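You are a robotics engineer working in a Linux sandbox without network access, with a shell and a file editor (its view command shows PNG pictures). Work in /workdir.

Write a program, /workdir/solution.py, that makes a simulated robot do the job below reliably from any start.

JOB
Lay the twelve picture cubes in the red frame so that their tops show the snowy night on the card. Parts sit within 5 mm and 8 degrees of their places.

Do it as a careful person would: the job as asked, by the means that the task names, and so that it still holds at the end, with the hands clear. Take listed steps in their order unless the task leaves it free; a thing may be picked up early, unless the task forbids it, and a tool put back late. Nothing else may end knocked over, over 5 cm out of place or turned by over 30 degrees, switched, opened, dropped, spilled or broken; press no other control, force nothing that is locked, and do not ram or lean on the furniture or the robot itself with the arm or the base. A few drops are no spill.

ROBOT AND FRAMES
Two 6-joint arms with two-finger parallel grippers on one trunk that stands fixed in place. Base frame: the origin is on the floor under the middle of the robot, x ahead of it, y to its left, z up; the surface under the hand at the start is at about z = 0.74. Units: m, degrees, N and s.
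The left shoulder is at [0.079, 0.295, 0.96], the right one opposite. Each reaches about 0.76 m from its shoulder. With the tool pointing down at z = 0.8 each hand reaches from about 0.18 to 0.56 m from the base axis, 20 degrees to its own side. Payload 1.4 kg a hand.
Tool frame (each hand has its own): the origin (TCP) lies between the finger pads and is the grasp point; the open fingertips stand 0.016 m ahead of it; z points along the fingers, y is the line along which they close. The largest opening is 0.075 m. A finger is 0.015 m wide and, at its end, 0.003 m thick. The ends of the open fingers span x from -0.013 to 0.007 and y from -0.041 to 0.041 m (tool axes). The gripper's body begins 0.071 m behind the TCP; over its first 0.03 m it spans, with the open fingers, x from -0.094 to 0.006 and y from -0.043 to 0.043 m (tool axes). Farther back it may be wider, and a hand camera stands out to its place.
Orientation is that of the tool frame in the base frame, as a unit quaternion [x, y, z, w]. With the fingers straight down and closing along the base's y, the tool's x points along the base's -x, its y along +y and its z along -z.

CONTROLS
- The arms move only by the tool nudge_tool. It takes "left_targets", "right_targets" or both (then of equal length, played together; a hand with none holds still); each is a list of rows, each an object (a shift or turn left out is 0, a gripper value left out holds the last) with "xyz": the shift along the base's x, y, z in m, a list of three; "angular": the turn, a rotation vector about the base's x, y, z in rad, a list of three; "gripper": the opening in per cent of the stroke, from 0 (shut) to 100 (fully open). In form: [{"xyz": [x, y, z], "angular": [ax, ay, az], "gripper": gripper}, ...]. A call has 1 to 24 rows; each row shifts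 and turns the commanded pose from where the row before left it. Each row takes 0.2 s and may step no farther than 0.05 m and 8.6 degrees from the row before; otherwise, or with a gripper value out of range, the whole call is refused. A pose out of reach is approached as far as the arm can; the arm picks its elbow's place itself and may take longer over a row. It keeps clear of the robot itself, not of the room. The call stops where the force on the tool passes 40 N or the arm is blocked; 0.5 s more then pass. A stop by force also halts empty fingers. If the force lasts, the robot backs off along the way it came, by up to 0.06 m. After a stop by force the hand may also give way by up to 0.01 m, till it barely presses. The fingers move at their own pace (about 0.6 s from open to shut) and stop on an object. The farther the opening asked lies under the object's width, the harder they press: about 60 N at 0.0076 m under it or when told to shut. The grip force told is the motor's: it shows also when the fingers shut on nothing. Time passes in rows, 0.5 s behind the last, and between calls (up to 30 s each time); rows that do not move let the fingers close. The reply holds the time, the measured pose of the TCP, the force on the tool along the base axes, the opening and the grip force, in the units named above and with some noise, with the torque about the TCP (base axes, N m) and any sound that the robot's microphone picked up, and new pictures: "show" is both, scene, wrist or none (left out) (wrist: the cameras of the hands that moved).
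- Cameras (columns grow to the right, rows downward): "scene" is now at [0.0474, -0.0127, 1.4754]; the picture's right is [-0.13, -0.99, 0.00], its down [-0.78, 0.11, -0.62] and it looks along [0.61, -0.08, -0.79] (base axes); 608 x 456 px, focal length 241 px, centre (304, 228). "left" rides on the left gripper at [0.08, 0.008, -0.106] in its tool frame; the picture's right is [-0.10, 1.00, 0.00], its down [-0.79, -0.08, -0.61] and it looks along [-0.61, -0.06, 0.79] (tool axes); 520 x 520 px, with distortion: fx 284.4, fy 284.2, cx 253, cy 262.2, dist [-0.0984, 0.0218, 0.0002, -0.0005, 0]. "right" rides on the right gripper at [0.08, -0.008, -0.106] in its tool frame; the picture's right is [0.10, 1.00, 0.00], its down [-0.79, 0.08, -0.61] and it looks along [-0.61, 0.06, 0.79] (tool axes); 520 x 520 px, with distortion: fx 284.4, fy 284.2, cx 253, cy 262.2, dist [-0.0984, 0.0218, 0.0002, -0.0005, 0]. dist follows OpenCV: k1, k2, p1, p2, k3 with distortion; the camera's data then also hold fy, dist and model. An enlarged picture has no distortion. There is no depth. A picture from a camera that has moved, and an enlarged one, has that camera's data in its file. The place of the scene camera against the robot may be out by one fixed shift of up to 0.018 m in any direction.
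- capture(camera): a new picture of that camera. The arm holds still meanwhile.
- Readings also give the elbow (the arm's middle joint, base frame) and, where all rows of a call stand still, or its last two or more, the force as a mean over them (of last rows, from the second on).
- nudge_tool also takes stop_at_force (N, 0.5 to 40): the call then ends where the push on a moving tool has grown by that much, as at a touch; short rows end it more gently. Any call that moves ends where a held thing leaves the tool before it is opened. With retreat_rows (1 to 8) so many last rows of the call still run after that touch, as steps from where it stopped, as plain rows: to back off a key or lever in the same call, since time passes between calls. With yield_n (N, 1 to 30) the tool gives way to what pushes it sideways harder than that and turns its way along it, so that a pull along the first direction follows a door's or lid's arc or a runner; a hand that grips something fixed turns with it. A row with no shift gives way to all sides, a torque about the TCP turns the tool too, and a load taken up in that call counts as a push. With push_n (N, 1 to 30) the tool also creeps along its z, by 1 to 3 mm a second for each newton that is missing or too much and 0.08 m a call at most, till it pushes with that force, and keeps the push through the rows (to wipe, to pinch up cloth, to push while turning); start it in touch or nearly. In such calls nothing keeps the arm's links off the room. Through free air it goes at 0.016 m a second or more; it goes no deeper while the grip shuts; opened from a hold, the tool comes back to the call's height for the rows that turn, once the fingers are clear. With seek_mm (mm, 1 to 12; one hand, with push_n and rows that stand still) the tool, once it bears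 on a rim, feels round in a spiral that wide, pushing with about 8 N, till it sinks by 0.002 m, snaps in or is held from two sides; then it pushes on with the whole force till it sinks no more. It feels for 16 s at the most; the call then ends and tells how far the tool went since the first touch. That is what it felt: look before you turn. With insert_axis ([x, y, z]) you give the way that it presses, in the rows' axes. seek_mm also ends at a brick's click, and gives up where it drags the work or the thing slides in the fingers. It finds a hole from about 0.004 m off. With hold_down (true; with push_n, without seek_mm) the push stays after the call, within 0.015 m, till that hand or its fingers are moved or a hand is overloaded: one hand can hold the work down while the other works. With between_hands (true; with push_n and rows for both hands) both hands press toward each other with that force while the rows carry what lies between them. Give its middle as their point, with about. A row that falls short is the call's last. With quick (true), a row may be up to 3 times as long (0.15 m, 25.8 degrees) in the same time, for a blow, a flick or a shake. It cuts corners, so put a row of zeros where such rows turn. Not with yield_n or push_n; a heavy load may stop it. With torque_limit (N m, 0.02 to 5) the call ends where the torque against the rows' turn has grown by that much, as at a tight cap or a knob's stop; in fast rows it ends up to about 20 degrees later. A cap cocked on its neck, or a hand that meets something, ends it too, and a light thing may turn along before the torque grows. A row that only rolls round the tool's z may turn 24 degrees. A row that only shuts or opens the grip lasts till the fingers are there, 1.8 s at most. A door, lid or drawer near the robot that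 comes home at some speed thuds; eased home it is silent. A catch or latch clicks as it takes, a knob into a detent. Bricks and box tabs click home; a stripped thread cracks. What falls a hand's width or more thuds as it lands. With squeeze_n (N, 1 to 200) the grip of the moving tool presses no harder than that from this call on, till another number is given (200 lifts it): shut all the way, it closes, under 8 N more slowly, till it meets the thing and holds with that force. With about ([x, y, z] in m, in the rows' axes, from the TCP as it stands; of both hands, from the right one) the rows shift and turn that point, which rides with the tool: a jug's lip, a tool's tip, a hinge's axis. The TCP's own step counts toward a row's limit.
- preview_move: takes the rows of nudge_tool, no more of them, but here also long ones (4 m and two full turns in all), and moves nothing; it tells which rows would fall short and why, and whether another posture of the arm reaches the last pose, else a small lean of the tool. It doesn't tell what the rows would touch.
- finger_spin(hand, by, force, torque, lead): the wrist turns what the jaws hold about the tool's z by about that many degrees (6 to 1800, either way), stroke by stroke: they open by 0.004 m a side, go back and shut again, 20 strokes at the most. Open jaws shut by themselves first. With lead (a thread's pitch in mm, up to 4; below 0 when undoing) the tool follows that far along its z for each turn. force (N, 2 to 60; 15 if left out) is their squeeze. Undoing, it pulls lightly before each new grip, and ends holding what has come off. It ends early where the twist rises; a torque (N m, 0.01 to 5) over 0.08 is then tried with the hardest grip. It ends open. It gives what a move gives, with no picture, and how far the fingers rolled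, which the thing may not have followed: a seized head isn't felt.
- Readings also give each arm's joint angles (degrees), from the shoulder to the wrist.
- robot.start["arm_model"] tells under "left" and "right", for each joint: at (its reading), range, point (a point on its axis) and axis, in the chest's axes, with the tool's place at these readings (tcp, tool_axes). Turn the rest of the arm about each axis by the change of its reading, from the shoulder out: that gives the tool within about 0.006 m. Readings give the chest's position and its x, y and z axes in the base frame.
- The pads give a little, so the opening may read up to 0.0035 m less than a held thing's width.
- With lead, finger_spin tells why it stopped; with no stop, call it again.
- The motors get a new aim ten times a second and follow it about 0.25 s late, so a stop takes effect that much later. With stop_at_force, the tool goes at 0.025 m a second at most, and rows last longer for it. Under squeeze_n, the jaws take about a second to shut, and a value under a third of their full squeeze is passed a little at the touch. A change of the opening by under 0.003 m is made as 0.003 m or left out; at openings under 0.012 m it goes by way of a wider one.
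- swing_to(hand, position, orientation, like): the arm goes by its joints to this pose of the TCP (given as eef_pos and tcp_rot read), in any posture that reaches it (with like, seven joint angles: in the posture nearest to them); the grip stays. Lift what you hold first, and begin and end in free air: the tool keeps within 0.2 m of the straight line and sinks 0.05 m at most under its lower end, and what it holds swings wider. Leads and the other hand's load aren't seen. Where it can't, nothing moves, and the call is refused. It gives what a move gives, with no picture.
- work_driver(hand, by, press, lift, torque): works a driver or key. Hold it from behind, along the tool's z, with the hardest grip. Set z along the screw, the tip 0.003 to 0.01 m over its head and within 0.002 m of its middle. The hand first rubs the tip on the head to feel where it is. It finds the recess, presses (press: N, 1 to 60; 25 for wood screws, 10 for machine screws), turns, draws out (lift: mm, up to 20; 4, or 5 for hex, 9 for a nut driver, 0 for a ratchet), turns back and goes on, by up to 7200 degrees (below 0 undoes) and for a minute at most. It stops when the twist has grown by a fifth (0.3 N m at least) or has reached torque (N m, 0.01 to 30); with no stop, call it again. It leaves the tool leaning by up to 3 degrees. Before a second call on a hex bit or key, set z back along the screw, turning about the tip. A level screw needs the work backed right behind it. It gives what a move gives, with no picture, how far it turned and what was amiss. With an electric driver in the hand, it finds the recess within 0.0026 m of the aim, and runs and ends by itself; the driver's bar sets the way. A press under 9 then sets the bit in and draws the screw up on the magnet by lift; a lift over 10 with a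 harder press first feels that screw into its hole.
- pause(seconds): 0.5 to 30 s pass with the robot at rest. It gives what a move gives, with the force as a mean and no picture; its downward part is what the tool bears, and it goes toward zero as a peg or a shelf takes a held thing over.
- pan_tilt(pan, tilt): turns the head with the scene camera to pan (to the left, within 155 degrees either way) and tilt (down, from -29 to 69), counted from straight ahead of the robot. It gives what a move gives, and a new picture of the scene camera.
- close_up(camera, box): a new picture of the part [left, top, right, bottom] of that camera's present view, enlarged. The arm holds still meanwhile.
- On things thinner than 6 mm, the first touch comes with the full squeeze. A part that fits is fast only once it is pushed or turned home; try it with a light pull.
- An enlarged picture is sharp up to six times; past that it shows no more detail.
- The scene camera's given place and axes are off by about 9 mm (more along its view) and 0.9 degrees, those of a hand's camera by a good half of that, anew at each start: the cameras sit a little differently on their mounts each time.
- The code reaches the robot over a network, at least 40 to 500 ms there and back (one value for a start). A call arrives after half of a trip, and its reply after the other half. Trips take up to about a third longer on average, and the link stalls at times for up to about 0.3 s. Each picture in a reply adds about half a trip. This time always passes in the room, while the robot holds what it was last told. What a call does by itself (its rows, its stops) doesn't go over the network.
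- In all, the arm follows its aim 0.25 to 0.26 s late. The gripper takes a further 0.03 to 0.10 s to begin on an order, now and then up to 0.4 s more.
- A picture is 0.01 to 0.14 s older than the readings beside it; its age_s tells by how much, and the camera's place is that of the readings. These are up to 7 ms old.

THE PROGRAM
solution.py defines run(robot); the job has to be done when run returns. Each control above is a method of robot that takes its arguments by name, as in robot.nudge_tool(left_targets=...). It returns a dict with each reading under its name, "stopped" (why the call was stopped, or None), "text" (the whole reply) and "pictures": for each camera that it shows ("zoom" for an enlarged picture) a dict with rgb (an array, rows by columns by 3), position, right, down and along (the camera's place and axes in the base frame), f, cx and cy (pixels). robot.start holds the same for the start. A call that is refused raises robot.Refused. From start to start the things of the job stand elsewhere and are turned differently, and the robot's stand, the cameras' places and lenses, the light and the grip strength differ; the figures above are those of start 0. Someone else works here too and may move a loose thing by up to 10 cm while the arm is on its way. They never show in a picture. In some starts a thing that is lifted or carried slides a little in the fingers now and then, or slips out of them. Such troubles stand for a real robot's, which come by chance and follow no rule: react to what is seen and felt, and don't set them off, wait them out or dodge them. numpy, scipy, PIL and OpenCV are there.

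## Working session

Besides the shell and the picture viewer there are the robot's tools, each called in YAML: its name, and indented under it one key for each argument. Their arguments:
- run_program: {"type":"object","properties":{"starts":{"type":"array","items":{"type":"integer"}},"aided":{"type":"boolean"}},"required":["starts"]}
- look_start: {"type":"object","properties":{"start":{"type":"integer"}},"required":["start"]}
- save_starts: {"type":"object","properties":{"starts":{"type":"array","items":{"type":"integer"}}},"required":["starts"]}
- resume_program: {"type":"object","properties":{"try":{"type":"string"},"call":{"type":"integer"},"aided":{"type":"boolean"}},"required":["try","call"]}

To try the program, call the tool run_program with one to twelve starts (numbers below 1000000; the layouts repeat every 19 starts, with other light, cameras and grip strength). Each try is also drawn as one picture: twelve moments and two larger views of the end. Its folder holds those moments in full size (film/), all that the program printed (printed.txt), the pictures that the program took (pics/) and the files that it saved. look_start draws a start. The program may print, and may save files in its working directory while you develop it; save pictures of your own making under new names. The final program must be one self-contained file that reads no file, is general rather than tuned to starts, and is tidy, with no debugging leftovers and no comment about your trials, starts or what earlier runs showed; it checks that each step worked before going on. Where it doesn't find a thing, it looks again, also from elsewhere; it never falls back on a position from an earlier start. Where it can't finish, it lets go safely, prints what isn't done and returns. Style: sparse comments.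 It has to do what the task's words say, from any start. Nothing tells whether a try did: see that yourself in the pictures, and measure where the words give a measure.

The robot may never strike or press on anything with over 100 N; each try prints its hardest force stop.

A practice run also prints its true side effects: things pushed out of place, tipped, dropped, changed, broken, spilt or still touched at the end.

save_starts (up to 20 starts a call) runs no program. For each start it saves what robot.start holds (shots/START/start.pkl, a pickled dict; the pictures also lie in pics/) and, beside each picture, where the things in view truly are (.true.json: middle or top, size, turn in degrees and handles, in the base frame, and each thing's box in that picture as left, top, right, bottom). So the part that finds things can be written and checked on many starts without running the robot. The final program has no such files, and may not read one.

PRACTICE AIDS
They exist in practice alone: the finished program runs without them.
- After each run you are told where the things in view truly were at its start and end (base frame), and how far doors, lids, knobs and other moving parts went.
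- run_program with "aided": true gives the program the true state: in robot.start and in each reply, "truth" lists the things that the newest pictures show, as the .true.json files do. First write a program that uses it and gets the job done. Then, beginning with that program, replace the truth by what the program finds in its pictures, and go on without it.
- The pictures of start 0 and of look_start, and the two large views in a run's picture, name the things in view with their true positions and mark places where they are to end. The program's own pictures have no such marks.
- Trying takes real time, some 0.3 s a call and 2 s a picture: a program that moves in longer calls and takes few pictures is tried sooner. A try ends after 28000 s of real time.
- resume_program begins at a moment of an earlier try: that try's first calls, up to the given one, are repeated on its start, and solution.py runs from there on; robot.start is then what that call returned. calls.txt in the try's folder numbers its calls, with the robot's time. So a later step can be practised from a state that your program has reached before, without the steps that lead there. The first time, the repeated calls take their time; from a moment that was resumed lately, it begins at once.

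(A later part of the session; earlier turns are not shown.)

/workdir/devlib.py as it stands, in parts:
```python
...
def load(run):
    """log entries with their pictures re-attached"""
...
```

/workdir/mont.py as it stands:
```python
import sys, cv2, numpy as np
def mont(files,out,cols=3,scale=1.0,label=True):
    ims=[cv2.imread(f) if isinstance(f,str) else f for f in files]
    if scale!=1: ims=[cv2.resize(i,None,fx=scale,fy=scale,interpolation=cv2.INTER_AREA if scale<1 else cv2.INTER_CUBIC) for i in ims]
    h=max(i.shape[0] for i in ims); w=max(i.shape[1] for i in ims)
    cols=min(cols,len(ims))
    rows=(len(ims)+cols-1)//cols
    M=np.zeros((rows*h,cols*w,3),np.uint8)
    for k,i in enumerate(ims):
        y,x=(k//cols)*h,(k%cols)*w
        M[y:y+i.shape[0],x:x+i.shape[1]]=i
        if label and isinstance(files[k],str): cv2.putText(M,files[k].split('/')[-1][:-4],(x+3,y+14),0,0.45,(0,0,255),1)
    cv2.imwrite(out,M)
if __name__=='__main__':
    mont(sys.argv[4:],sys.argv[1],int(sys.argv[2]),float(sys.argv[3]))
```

run_program:
  starts: [310,311,312,313,314,315,316,317,318,326,322,324]

```text
start 310: the program ran to its end; ended at 1001 s after 334 calls; force stops 0; side effects: none; picture: runs/020_start310/film.png
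truly, at the start (base frame, m): red cube frame middle [0.34, -0.195, 0.752], turned 165.0 degrees; picture cube middle [0.572, 0.236, 0.76], turned 2.0 degrees; picture cube middle [0.337, -0.427, 0.76], turned -58.0 degrees; picture cube middle [0.458, 0.219, 0.76], turned -121.0 degrees; picture cube middle [0.583, 0.165, 0.76], turned -113.0 degrees; picture cube middle [0.396, -0.541, 0.76], turned 153.0 degrees; picture cube middle [0.5, -0.068, 0.76], turned 3.0 degrees; picture cube middle [0.53, -0.303, 0.76], turned -5.0 degrees; picture cube middle [0.503, -0.433, 0.76], turned -122.0 degrees; picture cube middle [0.364, -0.037, 0.76], turned -133.0 degrees; picture cube middle [0.612, -0.003, 0.76], turned 0.0 degrees; picture cube middle [0.532, -0.227, 0.76], turned -156.0 degrees; picture cube middle [0.564, -0.095, 0.76], turned -100.0 degrees
truly, at the end (base frame, m): red cube frame middle [0.34, -0.195, 0.752], turned 165.0 degrees; picture cube middle [0.388, -0.251, 0.769], turned 165.0 degrees; picture cube middle [0.35, -0.241, 0.769], turned 165.0 degrees; picture cube middle [0.311, -0.23, 0.769], turned 165.0 degrees; picture cube middle [0.272, -0.22, 0.769], turned 165.0 degrees; picture cube middle [0.399, -0.213, 0.769], turned 165.0 degrees; picture cube middle [0.36, -0.202, 0.769], turned 165.0 degrees; picture cube middle [0.322, -0.192, 0.769], turned 165.0 degrees; picture cube middle [0.283, -0.181, 0.769], turned 165.0 degrees; picture cube middle [0.41, -0.174, 0.769], turned 165.0 degrees; picture cube middle [0.371, -0.163, 0.769], turned 165.0 degrees; picture cube middle [0.333, -0.152, 0.769], turned 165.0 degrees; picture cube middle [0.293, -0.143, 0.769], turned 165.0 degrees
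All twelve cubes lie in the frame and show the card.

start 311: the program ran to its end; ended at 925 s after 341 calls; force stops 0; side effects: none; picture: runs/020_start311/film.png
truly, at the start (base frame, m): red cube frame middle [0.503, -0.201, 0.752], turned -176.0 degrees; picture cube middle [0.429, 0.163, 0.76], turned -165.0 degrees; picture cube middle [0.449, -0.569, 0.76], turned -101.0 degrees; picture cube middle [0.531, -0.074, 0.76], turned -32.0 degrees; picture cube middle [0.536, 0.124, 0.76], turned -75.0 degrees; picture cube middle [0.612, -0.544, 0.76], turned -24.0 degrees; picture cube middle [0.351, -0.045, 0.76], turned 96.0 degrees; picture cube middle [0.315, -0.302, 0.76], turned -90.0 degrees; picture cube middle [0.349, -0.387, 0.76], turned -64.0 degrees; picture cube middle [0.539, 0.0, 0.76], turned -113.0 degrees; picture cube middle [0.465, 0.023, 0.76], turned -69.0 degrees; picture cube middle [0.626, -0.402, 0.76], turned 110.0 degrees; picture cube middle [0.481, -0.427, 0.76], turned -92.0 degrees
truly, at the end (base frame, m): red cube frame middle [0.503, -0.201, 0.752], turned -176.0 degrees; picture cube middle [0.567, -0.239, 0.769], turned -176.0 degrees; picture cube middle [0.527, -0.241, 0.769], turned -176.0 degrees; picture cube middle [0.487, -0.244, 0.769], turned -176.0 degrees; picture cube middle [0.447, -0.246, 0.769], turned -176.0 degrees; picture cube middle [0.564, -0.199, 0.769], turned -176.0 degrees; picture cube middle [0.525, -0.202, 0.769], turned -176.0 degrees; picture cube middle [0.485, -0.204, 0.769], turned -177.0 degrees; picture cube middle [0.444, -0.207, 0.769], turned -176.0 degrees; picture cube middle [0.562, -0.159, 0.769], turned -177.0 degrees; picture cube middle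 [0.522, -0.16, 0.769], turned -177.0 degrees; picture cube middle [0.482, -0.164, 0.769], turned -177.0 degrees; picture cube middle [0.442, -0.166, 0.769], turned -176.0 degrees
All twelve cubes lie in the frame and show the card.

start 312: the program ran to its end; ended at 985 s after 361 calls; force stops 0; side effects: none; picture: runs/020_start312/film.png
truly, at the start (base frame, m): red cube frame middle [0.487, -0.003, 0.752], turned -80.0 degrees; picture cube middle [0.552, 0.153, 0.76], turned 130.0 degrees; picture cube middle [0.528, -0.286, 0.76], turned -91.0 degrees; picture cube middle [0.363, 0.178, 0.76], turned -165.0 degrees; picture cube middle [0.519, 0.37, 0.76], turned -159.0 degrees; picture cube middle [0.398, -0.441, 0.76], turned 23.0 degrees; picture cube middle [0.462, 0.173, 0.76], turned 157.0 degrees; picture cube middle [0.624, -0.382, 0.76], turned 11.0 degrees; picture cube middle [0.395, -0.287, 0.76], turned -103.0 degrees; picture cube middle [0.336, 0.251, 0.76], turned -69.0 degrees; picture cube middle [0.555, 0.255, 0.76], turned -97.0 degrees; picture cube middle [0.57, -0.159, 0.76], turned -114.0 degrees; picture cube middle [0.593, -0.258, 0.76], turned 103.0 degrees
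truly, at the end (base frame, m): red cube frame middle [0.487, -0.004, 0.752], turned -79.0 degrees; picture cube middle [0.517, 0.062, 0.769], turned -79.0 degrees; picture cube middle [0.524, 0.022, 0.769], turned -79.0 degrees; picture cube middle [0.532, -0.017, 0.769], turned -79.0 degrees; picture cube middle [0.539, -0.057, 0.769], turned -79.0 degrees; picture cube middle [0.478, 0.054, 0.769], turned -79.0 degrees; picture cube middle [0.485, 0.015, 0.769], turned -79.0 degrees; picture cube middle [0.492, -0.025, 0.769], turned -79.0 degrees; picture cube middle [0.5, -0.064, 0.769], turned -79.0 degrees; picture cube middle [0.438, 0.047, 0.769], turned -79.0 degrees; picture cube middle [0.446, 0.007, 0.769], turned -79.0 degrees; picture cube middle [0.453, -0.032, 0.769], turned -79.0 degrees; picture cube middle [0.46, -0.071, 0.769], turned -79.0 degrees
The cube has slid in the fingers; setting it down to take it anew.
The cube has slid in the fingers; setting it down to take it anew.
All twelve cubes lie in the frame and show the card.

start 313: the program ran to its end; ended at 882 s after 337 calls; force stops 0; side effects: none; picture: runs/020_start313/film.png
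truly, at the start (base frame, m): red cube frame middle [0.405, -0.026, 0.752], turned 172.0 degrees; picture cube middle [0.64, -0.043, 0.76], turned -32.0 degrees; picture cube middle [0.555, -0.356, 0.76], turned -117.0 degrees; picture cube middle [0.616, 0.354, 0.76], turned 157.0 degrees; picture cube middle [0.511, 0.383, 0.76], turned 31.0 degrees; picture cube middle [0.309, -0.154, 0.76], turned 169.0 degrees; picture cube middle [0.354, 0.402, 0.76], turned -13.0 degrees; picture cube middle [0.57, -0.231, 0.76], turned -119.0 degrees; picture cube middle [0.481, -0.213, 0.76], turned -58.0 degrees; picture cube middle [0.492, 0.165, 0.76], turned -115.0 degrees; picture cube middle [0.272, 0.187, 0.76], turned 169.0 degrees; picture cube middle [0.611, 0.128, 0.76], turned 175.0 degrees; picture cube middle [0.619, 0.054, 0.76], turned 49.0 degrees
truly, at the end (base frame, m): red cube frame middle [0.405, -0.026, 0.752], turned 172.0 degrees; picture cube middle [0.461, -0.073, 0.769], turned 172.0 degrees; picture cube middle [0.421, -0.068, 0.769], turned 172.0 degrees; picture cube middle [0.382, -0.062, 0.769], turned 172.0 degrees; picture cube middle [0.342, -0.057, 0.769], turned 172.0 degrees; picture cube middle [0.467, -0.033, 0.769], turned 172.0 degrees; picture cube middle [0.427, -0.028, 0.769], turned 172.0 degrees; picture cube middle [0.387, -0.022, 0.769], turned 172.0 degrees; picture cube middle [0.347, -0.017, 0.769], turned 172.0 degrees; picture cube middle [0.472, 0.006, 0.769], turned 172.0 degrees; picture cube middle [0.432, 0.012, 0.769], turned 172.0 degrees; picture cube middle [0.393, 0.017, 0.769], turned 172.0 degrees; picture cube middle [0.352, 0.023, 0.769], turned 172.0 degrees
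Looking again, as a cube is not where it was.
All twelve cubes lie in the frame and show the card.

start 314: the program ran to its end; ended at 1119 s after 455 calls; force stops 0; side effects: none; picture: runs/020_start314/film.png
truly, at the start (base frame, m): red cube frame middle [0.494, -0.129, 0.752], turned -102.0 degrees; picture cube middle [0.319, -0.148, 0.76], turned -94.0 degrees; picture cube middle [0.335, -0.405, 0.76], turned -98.0 degrees; picture cube middle [0.658, 0.295, 0.76], turned -57.0 degrees; picture cube middle [0.262, -0.083, 0.76], turned 13.0 degrees; picture cube middle [0.35, -0.27, 0.76], turned -121.0 degrees; picture cube middle [0.374, 0.356, 0.76], turned 139.0 degrees; picture cube middle [0.538, -0.308, 0.76], turned -4.0 degrees; picture cube middle [0.454, -0.372, 0.76], turned -72.0 degrees; picture cube middle [0.485, 0.167, 0.76], turned -101.0 degrees; picture cube middle [0.371, 0.25, 0.76], turned -157.0 degrees; picture cube middle [0.589, -0.414, 0.76], turned 82.0 degrees; picture cube middle [0.331, -0.491, 0.76], turned -63.0 degrees; picture card middle [0.729, -0.103, 0.855], turned -99.0 degrees
truly, at the end (base frame, m): red cube frame middle [0.494, -0.129, 0.752], turned -102.0 degrees; picture cube middle [0.547, -0.08, 0.769], turned -102.0 degrees; picture cube middle [0.538, -0.12, 0.769], turned -102.0 degrees; picture cube middle [0.53, -0.159, 0.769], turned -102.0 degrees; picture cube middle [0.522, -0.198, 0.769], turned -102.0 degrees; picture cube middle [0.508, -0.071, 0.769], turned -102.0 degrees; picture cube middle [0.499, -0.111, 0.769], turned -102.0 degrees; picture cube middle [0.491, -0.15, 0.769], turned -102.0 degrees; picture cube middle [0.482, -0.189, 0.769], turned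 -102.0 degrees; picture cube middle [0.468, -0.063, 0.769], turned -102.0 degrees; picture cube middle [0.459, -0.103, 0.769], turned -102.0 degrees; picture cube middle [0.451, -0.142, 0.769], turned -102.0 degrees; picture cube middle [0.443, -0.181, 0.769], turned -102.0 degrees
Looking again, as the right arm fell short (stopped in row 7 (right hand): the held thing left the tool; the commanded pose is now the measured one).
Looking again, as the right arm fell short (stopped in row 4 (right hand): the held thing left the tool; the commanded pose is now the measured one).
Looking again, as the left arm fell short (stopped in row 5 (left hand): the held thing left the tool; the commanded pose is now the measured one).
Looking again, as the right arm fell short (stopped in row 5 (right hand): the held thing left the tool; the commanded pose is now the measured one).
All twelve cubes lie in the frame and show the card.

start 315: the program ran to its end; ended at 1319 s after 440 calls; force stops 0; side effects: none; picture: runs/020_start315/film.png
truly, at the start (base frame, m): red cube frame middle [0.466, -0.036, 0.752], turned -92.0 degrees; picture cube middle [0.585, 0.489, 0.76], turned -118.0 degrees; picture cube middle [0.448, -0.292, 0.76], turned -114.0 degrees; picture cube middle [0.446, 0.435, 0.76], turned 175.0 degrees; picture cube middle [0.569, 0.249, 0.76], turned 82.0 degrees; picture cube middle [0.625, -0.094, 0.76], turned 99.0 degrees; picture cube middle [0.333, 0.354, 0.76], turned 126.0 degrees; picture cube middle [0.383, -0.19, 0.76], turned 68.0 degrees; picture cube middle [0.543, -0.223, 0.76], turned -111.0 degrees; picture cube middle [0.42, 0.199, 0.76], turned -59.0 degrees; picture cube middle [0.44, 0.335, 0.76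], turned 93.0 degrees; picture cube middle [0.628, 0.073, 0.76], turned 110.0 degrees; picture cube middle [0.522, -0.395, 0.76], turned 176.0 degrees
truly, at the end (base frame, m): red cube frame middle [0.467, -0.036, 0.752], turned -92.0 degrees; picture cube middle [0.51, 0.023, 0.769], turned -92.0 degrees; picture cube middle [0.509, -0.019, 0.769], turned -92.0 degrees; picture cube middle [0.507, -0.059, 0.769], turned -92.0 degrees; picture cube middle [0.506, -0.099, 0.769], turned -92.0 degrees; picture cube middle [0.47, 0.023, 0.769], turned -92.0 degrees; picture cube middle [0.469, -0.017, 0.769], turned -92.0 degrees; picture cube middle [0.467, -0.057, 0.769], turned -92.0 degrees; picture cube middle [0.466, -0.097, 0.769], turned -92.0 degrees; picture cube middle [0.429, 0.024, 0.769], turned -92.0 degrees; picture cube middle [0.428, -0.016, 0.769], turned -92.0 degrees; picture cube middle [0.427, -0.056, 0.769], turned -92.0 degrees; picture cube middle [0.425, -0.096, 0.769], turned -92.0 degrees
Looking again, as the right arm fell short (stopped in row 5 (right hand): the held thing left the tool; the commanded pose is now the measured one).
Looking again, as the right arm fell short (stopped in row 5 (right hand): the held thing left the tool; the commanded pose is now the measured one).
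All twelve cubes lie in the frame and show the card.

start 316: the program ran to its end; ended at 1047 s after 383 calls; force stops 0; side effects: none; picture: runs/020_start316/film.png
truly, at the start (base frame, m): red cube frame middle [0.489, 0.065, 0.752], turned -172.0 degrees; picture cube middle [0.601, 0.198, 0.76], turned -66.0 degrees; picture cube middle [0.35, -0.223, 0.76], turned -61.0 degrees; picture cube middle [0.513, 0.395, 0.76], turned -164.0 degrees; picture cube middle [0.651, 0.306, 0.76], turned 123.0 degrees; picture cube middle [0.567, -0.142, 0.76], turned -98.0 degrees; picture cube middle [0.512, 0.237, 0.76], turned -47.0 degrees; picture cube middle [0.705, -0.323, 0.76], turned 130.0 degrees; picture cube middle [0.527, -0.245, 0.76], turned -61.0 degrees; picture cube middle [0.421, 0.331, 0.76], turned -64.0 degrees; picture cube middle [0.339, 0.179, 0.76], turned 152.0 degrees; picture cube middle [0.324, 0.012, 0.76], turned 52.0 degrees; picture cube middle [0.513, -0.346, 0.76], turned -70.0 degrees
truly, at the end (base frame, m): red cube frame middle [0.489, 0.065, 0.752], turned -171.0 degrees; picture cube middle [0.556, 0.034, 0.769], turned -171.0 degrees; picture cube middle [0.517, 0.028, 0.769], turned -171.0 degrees; picture cube middle [0.477, 0.022, 0.769], turned -171.0 degrees; picture cube middle [0.437, 0.016, 0.769], turned -171.0 degrees; picture cube middle [0.55, 0.073, 0.769], turned -171.0 degrees; picture cube middle [0.511, 0.067, 0.769], turned -172.0 degrees; picture cube middle [0.471, 0.061, 0.769], turned -172.0 degrees; picture cube middle [0.431, 0.055, 0.769], turned -171.0 degrees; picture cube middle [0.544, 0.113, 0.769], turned -171.0 degrees; picture cube middle [0.505, 0.107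, 0.769], turned -171.0 degrees; picture cube middle [0.465, 0.101, 0.769], turned -171.0 degrees; picture cube middle [0.425, 0.095, 0.769], turned -171.0 degrees
Looking again, as the left arm fell short (stopped in row 5 (left hand): the held thing left the tool; the commanded pose is now the measured one).
All twelve cubes lie in the frame and show the card.

start 317: the program ran to its end; ended at 1050 s after 392 calls; force stops 0; side effects: none; picture: runs/020_start317/film.png
truly, at the start (base frame, m): red cube frame middle [0.473, -0.09, 0.752], turned -90.0 degrees; picture cube middle [0.326, -0.174, 0.76], turned -18.0 degrees; picture cube middle [0.317, -0.356, 0.76], turned -88.0 degrees; picture cube middle [0.207, 0.135, 0.76], turned 38.0 degrees; picture cube middle [0.589, -0.068, 0.76], turned 166.0 degrees; picture cube middle [0.479, -0.457, 0.76], turned -161.0 degrees; picture cube middle [0.606, 0.155, 0.76], turned -43.0 degrees; picture cube middle [0.483, -0.239, 0.76], turned -165.0 degrees; picture cube middle [0.338, -0.285, 0.76], turned -120.0 degrees; picture cube middle [0.36, 0.136, 0.76], turned -130.0 degrees; picture cube middle [0.323, -0.067, 0.76], turned 73.0 degrees; picture cube middle [0.408, -0.418, 0.76], turned 141.0 degrees; picture cube middle [0.596, -0.176, 0.76], turned -87.0 degrees; picture card middle [0.729, -0.12, 0.855], turned -91.0 degrees
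truly, at the end (base frame, m): red cube frame middle [0.473, -0.09, 0.752], turned -90.0 degrees; picture cube middle [0.515, -0.032, 0.769], turned -90.0 degrees; picture cube middle [0.515, -0.072, 0.769], turned -90.0 degrees; picture cube middle [0.515, -0.112, 0.769], turned -90.0 degrees; picture cube middle [0.515, -0.152, 0.769], turned -90.0 degrees; picture cube middle [0.475, -0.031, 0.769], turned -90.0 degrees; picture cube middle [0.475, -0.072, 0.769], turned -90.0 degrees; picture cube middle [0.475, -0.112, 0.769], turned -90.0 degrees; picture cube middle [0.475, -0.152, 0.769], turned -90.0 degrees; picture cube middle [0.434, -0.032, 0.769], turned -90.0 degrees; picture cube middle [0.434, -0.072, 0.769], turned -90.0 degrees; picture cube middle [0.434, -0.112, 0.769], turned -90.0 degrees; picture cube middle [0.434, -0.152, 0.769], turned -90.0 degrees
Looking again, as a cube is not where it was.
Looking again, as the left arm fell short (stopped in row 5 (left hand): the held thing left the tool; the commanded pose is now the measured one).
All twelve cubes lie in the frame and show the card.

start 318: the program ran to its end; ended at 921 s after 351 calls; force stops 0; side effects: none; picture: runs/020_start318/film.png
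truly, at the start (base frame, m): red cube frame middle [0.507, -0.097, 0.752], turned 168.0 degrees; picture cube middle [0.574, 0.058, 0.76], turned -60.0 degrees; picture cube middle [0.323, -0.385, 0.76], turned -66.0 degrees; picture cube middle [0.638, 0.259, 0.76], turned -8.0 degrees; picture cube middle [0.351, 0.185, 0.76], turned 79.0 degrees; picture cube middle [0.593, -0.361, 0.76], turned -81.0 degrees; picture cube middle [0.474, -0.279, 0.76], turned -83.0 degrees; picture cube middle [0.36, -0.261, 0.76], turned -111.0 degrees; picture cube middle [0.465, -0.368, 0.76], turned -69.0 degrees; picture cube middle [0.356, 0.068, 0.76], turned -112.0 degrees; picture cube middle [0.498, 0.163, 0.76], turned -37.0 degrees; picture cube middle [0.313, -0.007, 0.76], turned 171.0 degrees; picture cube middle [0.499, 0.065, 0.76], turned -171.0 degrees
truly, at the end (base frame, m): red cube frame middle [0.507, -0.097, 0.752], turned 168.0 degrees; picture cube middle [0.56, -0.148, 0.769], turned 168.0 degrees; picture cube middle [0.52, -0.14, 0.769], turned 168.0 degrees; picture cube middle [0.481, -0.131, 0.769], turned 168.0 degrees; picture cube middle [0.442, -0.123, 0.769], turned 168.0 degrees; picture cube middle [0.568, -0.109, 0.769], turned 168.0 degrees; picture cube middle [0.529, -0.1, 0.769], turned 168.0 degrees; picture cube middle [0.49, -0.092, 0.769], turned 168.0 degrees; picture cube middle [0.45, -0.084, 0.769], turned 168.0 degrees; picture cube middle [0.576, -0.069, 0.769], turned 168.0 degrees; picture cube middle [0.537, -0.061, 0.769], turned 168.0 degrees; picture cube middle [0.498, -0.053, 0.769], turned 168.0 degrees; picture cube middle [0.459, -0.044, 0.769], turned 168.0 degrees
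All twelve cubes lie in the frame and show the card.

start 326: the program ran to its end; ended at 1015 s after 379 calls; force stops 0; side effects: none; picture: runs/020_start326/film.png
truly, at the start (base frame, m): red cube frame middle [0.392, -0.102, 0.752], turned 124.0 degrees; picture cube middle [0.408, 0.303, 0.76], turned 26.0 degrees; picture cube middle [0.299, -0.34, 0.76], turned -120.0 degrees; picture cube middle [0.659, 0.154, 0.76], turned 48.0 degrees; picture cube middle [0.449, 0.07, 0.76], turned 53.0 degrees; picture cube middle [0.42, -0.266, 0.76], turned 66.0 degrees; picture cube middle [0.308, 0.108, 0.76], turned -22.0 degrees; picture cube middle [0.564, -0.377, 0.76], turned 138.0 degrees; picture cube middle [0.372, -0.356, 0.76], turned -108.0 degrees; picture cube middle [0.462, 0.203, 0.76], turned -96.0 degrees; picture cube middle [0.574, 0.107, 0.76], turned -140.0 degrees; picture cube middle [0.231, -0.162, 0.76], turned -127.0 degrees; picture cube middle [0.528, -0.277, 0.76], turned 107.0 degrees
truly, at the end (base frame, m): red cube frame middle [0.392, -0.101, 0.752], turned 124.0 degrees; picture cube middle [0.394, -0.175, 0.769], turned 124.0 degrees; picture cube middle [0.373, -0.141, 0.769], turned 124.0 degrees; picture cube middle [0.35, -0.108, 0.769], turned 124.0 degrees; picture cube middle [0.327, -0.074, 0.769], turned 124.0 degrees; picture cube middle [0.428, -0.152, 0.769], turned 124.0 degrees; picture cube middle [0.406, -0.119, 0.769], turned 124.0 degrees; picture cube middle [0.383, -0.085, 0.769], turned 124.0 degrees; picture cube middle [0.361, -0.052, 0.769], turned 124.0 degrees; picture cube middle [0.461, -0.129, 0.769], turned 124.0 degrees; picture cube middle [0.439, -0.096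, 0.769], turned 124.0 degrees; picture cube middle [0.416, -0.063, 0.769], turned 124.0 degrees; picture cube middle [0.393, -0.028, 0.769], turned 124.0 degrees
The cube has slid in the fingers; setting it down to take it anew.
Looking again, as the right arm fell short (stopped in row 5 (right hand): the held thing left the tool; the commanded pose is now the measured one).
Looking again, as the right arm fell short (stopped in row 15 (right hand): the held thing left the tool; the commanded pose is now the measured one).
All twelve cubes lie in the frame and show the card.

start 322: the program ran to its end; ended at 1210 s after 438 calls; force stops 0; side effects: none; picture: runs/020_start322/film.png
truly, at the start (base frame, m): red cube frame middle [0.491, -0.11, 0.752], turned -87.0 degrees; picture cube middle [0.322, -0.133, 0.76], turned 123.0 degrees; picture cube middle [0.45, -0.471, 0.76], turned -133.0 degrees; picture cube middle [0.571, 0.356, 0.76], turned -43.0 degrees; picture cube middle [0.521, 0.105, 0.76], turned -101.0 degrees; picture cube middle [0.332, -0.458, 0.76], turned -87.0 degrees; picture cube middle [0.502, 0.224, 0.76], turned -69.0 degrees; picture cube middle [0.586, -0.402, 0.76], turned -13.0 degrees; picture cube middle [0.442, -0.367, 0.76], turned -78.0 degrees; picture cube middle [0.44, 0.091, 0.76], turned -123.0 degrees; picture cube middle [0.23, 0.117, 0.76], turned 160.0 degrees; picture cube middle [0.649, -0.21, 0.76], turned -71.0 degrees; picture cube middle [0.383, -0.267, 0.76], turned 12.0 degrees
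truly, at the end (base frame, m): red cube frame middle [0.491, -0.11, 0.752], turned -87.0 degrees; picture cube middle [0.529, -0.049, 0.769], turned -87.0 degrees; picture cube middle [0.531, -0.09, 0.769], turned -87.0 degrees; picture cube middle [0.534, -0.13, 0.769], turned -87.0 degrees; picture cube middle [0.536, -0.17, 0.769], turned -87.0 degrees; picture cube middle [0.489, -0.051, 0.769], turned -87.0 degrees; picture cube middle [0.491, -0.092, 0.769], turned -87.0 degrees; picture cube middle [0.494, -0.132, 0.769], turned -87.0 degrees; picture cube middle [0.496, -0.172, 0.769], turned -87.0 degrees; picture cube middle [0.449, -0.054, 0.769], turned -87.0 degrees; picture cube middle [0.451, -0.094, 0.769], turned -87.0 degrees; picture cube middle [0.453, -0.134, 0.769], turned -87.0 degrees; picture cube middle [0.455, -0.174, 0.769], turned -87.0 degrees
Looking again, as the right arm fell short (stopped in row 8 (right hand): the held thing left the tool; the commanded pose is now the measured one).
The cube has slid in the fingers; setting it down to take it anew.
All twelve cubes lie in the frame and show the card.

start 324: the program ran to its end; ended at 839 s after 312 calls; force stops 0; side effects: none; picture: runs/020_start324/film.png
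truly, at the start (base frame, m): red cube frame middle [0.422, -0.089, 0.752], turned -4.0 degrees; picture cube middle [0.415, 0.038, 0.76], turned -115.0 degrees; picture cube middle [0.415, -0.372, 0.76], turned -99.0 degrees; picture cube middle [0.67, -0.072, 0.76], turned 122.0 degrees; picture cube middle [0.377, 0.313, 0.76], turned -6.0 degrees; picture cube middle [0.34, -0.31, 0.76], turned 5.0 degrees; picture cube middle [0.49, 0.059, 0.76], turned 161.0 degrees; picture cube middle [0.548, -0.273, 0.76], turned 4.0 degrees; picture cube middle [0.535, -0.384, 0.76], turned -93.0 degrees; picture cube middle [0.641, 0.117, 0.76], turned -96.0 degrees; picture cube middle [0.515, 0.229, 0.76], turned 149.0 degrees; picture cube middle [0.422, -0.23, 0.76], turned -143.0 degrees; picture cube middle [0.585, -0.184, 0.76], turned -12.0 degrees
truly, at the end (base frame, m): red cube frame middle [0.422, -0.089, 0.752], turned -4.0 degrees; picture cube middle [0.366, -0.046, 0.769], turned -4.0 degrees; picture cube middle [0.406, -0.046, 0.769], turned -4.0 degrees; picture cube middle [0.446, -0.052, 0.769], turned -4.0 degrees; picture cube middle [0.486, -0.055, 0.769], turned -4.0 degrees; picture cube middle [0.363, -0.086, 0.769], turned -5.0 degrees; picture cube middle [0.403, -0.089, 0.769], turned -5.0 degrees; picture cube middle [0.443, -0.092, 0.769], turned -5.0 degrees; picture cube middle [0.483, -0.095, 0.769], turned -5.0 degrees; picture cube middle [0.359, -0.125, 0.769], turned -5.0 degrees; picture cube middle [0.399, -0.129, 0.769], turned -4.0 degrees; picture cube middle [0.44, -0.132, 0.769], turned -4.0 degrees; picture cube middle [0.48, -0.135, 0.769], turned -4.0 degrees
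All twelve cubes lie in the frame and show the card.
```

```bash
cd /workdir; python3 tops.py 020; cp v/a.png v/tops20.png; cat runs/020_start326/calls.txt | awk '{print}' | grep -n -B3 -A1 close_up | grep -v close_up | tail -30; ls runs/020_start326/pics | head -5; ls runs/020_start326/pics | wc -l
```

```text
1-1 1.3 s pan_tilt
2-2 6.5 s nudge_tool
3-3 11.5 s nudge_tool
16-16 21.8 s nudge_tool
--
32-32 95.0 s nudge_tool
33-33 101.0 s nudge_tool
34-34 102.0 s nudge_tool
47-47 112.8 s nudge_tool
--
195-195 557.4 s nudge_tool
196-196 563.0 s nudge_tool
197-197 564.7 s nudge_tool
210-210 574.6 s nudge_tool
--
270-270 748.2 s nudge_tool
271-271 749.4 s nudge_tool
272-272 754.6 s nudge_tool
285-285 764.2 s nudge_tool
--
365-365 1004.1 s nudge_tool
366-366 1009.6 s nudge_tool
367-367 1011.3 s nudge_tool
000_left.json
000_left.png
000_right.json
000_right.png
000_scene.json
540
```

View /workdir/v/tops20.png

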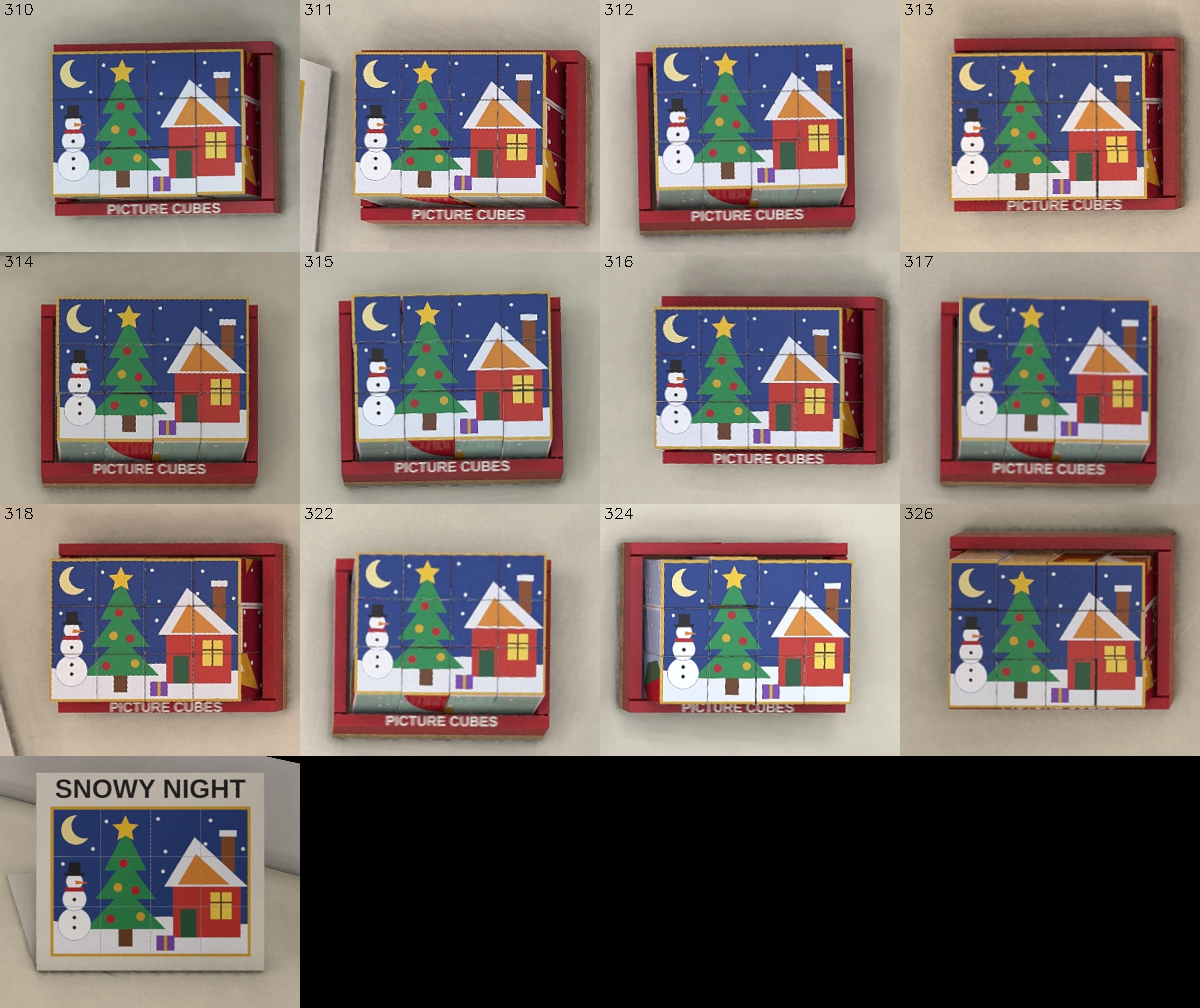

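```bash
cd /workdir && sed -n 258,272p runs/020_start326/calls.txt; python3 - <<'E'
import glob,cv2,json,os
from mont import mont
fs=sorted(glob.glob('runs/020_start326/pics/*.png'))
names=[os.path.basename(f) for f in fs]
z=[i for i,n in enumerate(names) if 'zoom' in n]
starts=[i for i in z if i-1 not in z]
print([names[i] for i in starts])
i=starts[3]
ims=[]
for f in fs[i-6:i]+fs[i+12:i+14]:
    im=cv2.imread(f); j=json.load(open(f[:-4]+'.json')); print(f,j.get('position'))
    im=cv2.resize(im,(380,380)); cv2.putText(im,os.path.basename(f),(5,20),0,0.6,(0,0,255),2); ims.append(im)
mont(ims,'v/a.png',4)
E
```

```text
258 715.8 s nudge_tool
259 717.8 s nudge_tool
260 719.0 s nudge_tool
261 720.5 s nudge_tool
262 722.2 s nudge_tool
263 729.3 s nudge_tool
264 733.2 s nudge_tool
265 736.5 s nudge_tool
266 740.1 s nudge_tool
267 741.7 s nudge_tool
268 743.4 s nudge_tool
269 746.9 s nudge_tool
270 748.2 s nudge_tool
271 749.4 s nudge_tool
272 754.6 s nudge_tool
['006_zoom.png', '050_zoom.png', '241_zoom.png', '322_zoom.png', '422_zoom.png']
runs/020_start326/pics/310_right.png [0.3798, -0.3651, 0.946]
runs/020_start326/pics/312_right.png [0.3911, -0.2751, 0.9775]
runs/020_start326/pics/313_right.png [0.39, -0.275, 0.9419]
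runs/020_start326/pics/314_right.png [0.3898, -0.2743, 0.9034]
runs/020_start326/pics/316_right.png [0.3899, -0.2742, 0.9758]
runs/020_start326/pics/319_right.png [0.2533, -0.3149, 0.9384]
runs/020_start326/pics/334_right.png [0.2667, -0.4192, 0.9049]
runs/020_start326/pics/335_right.png [0.4057, -0.437, 0.8761]
```

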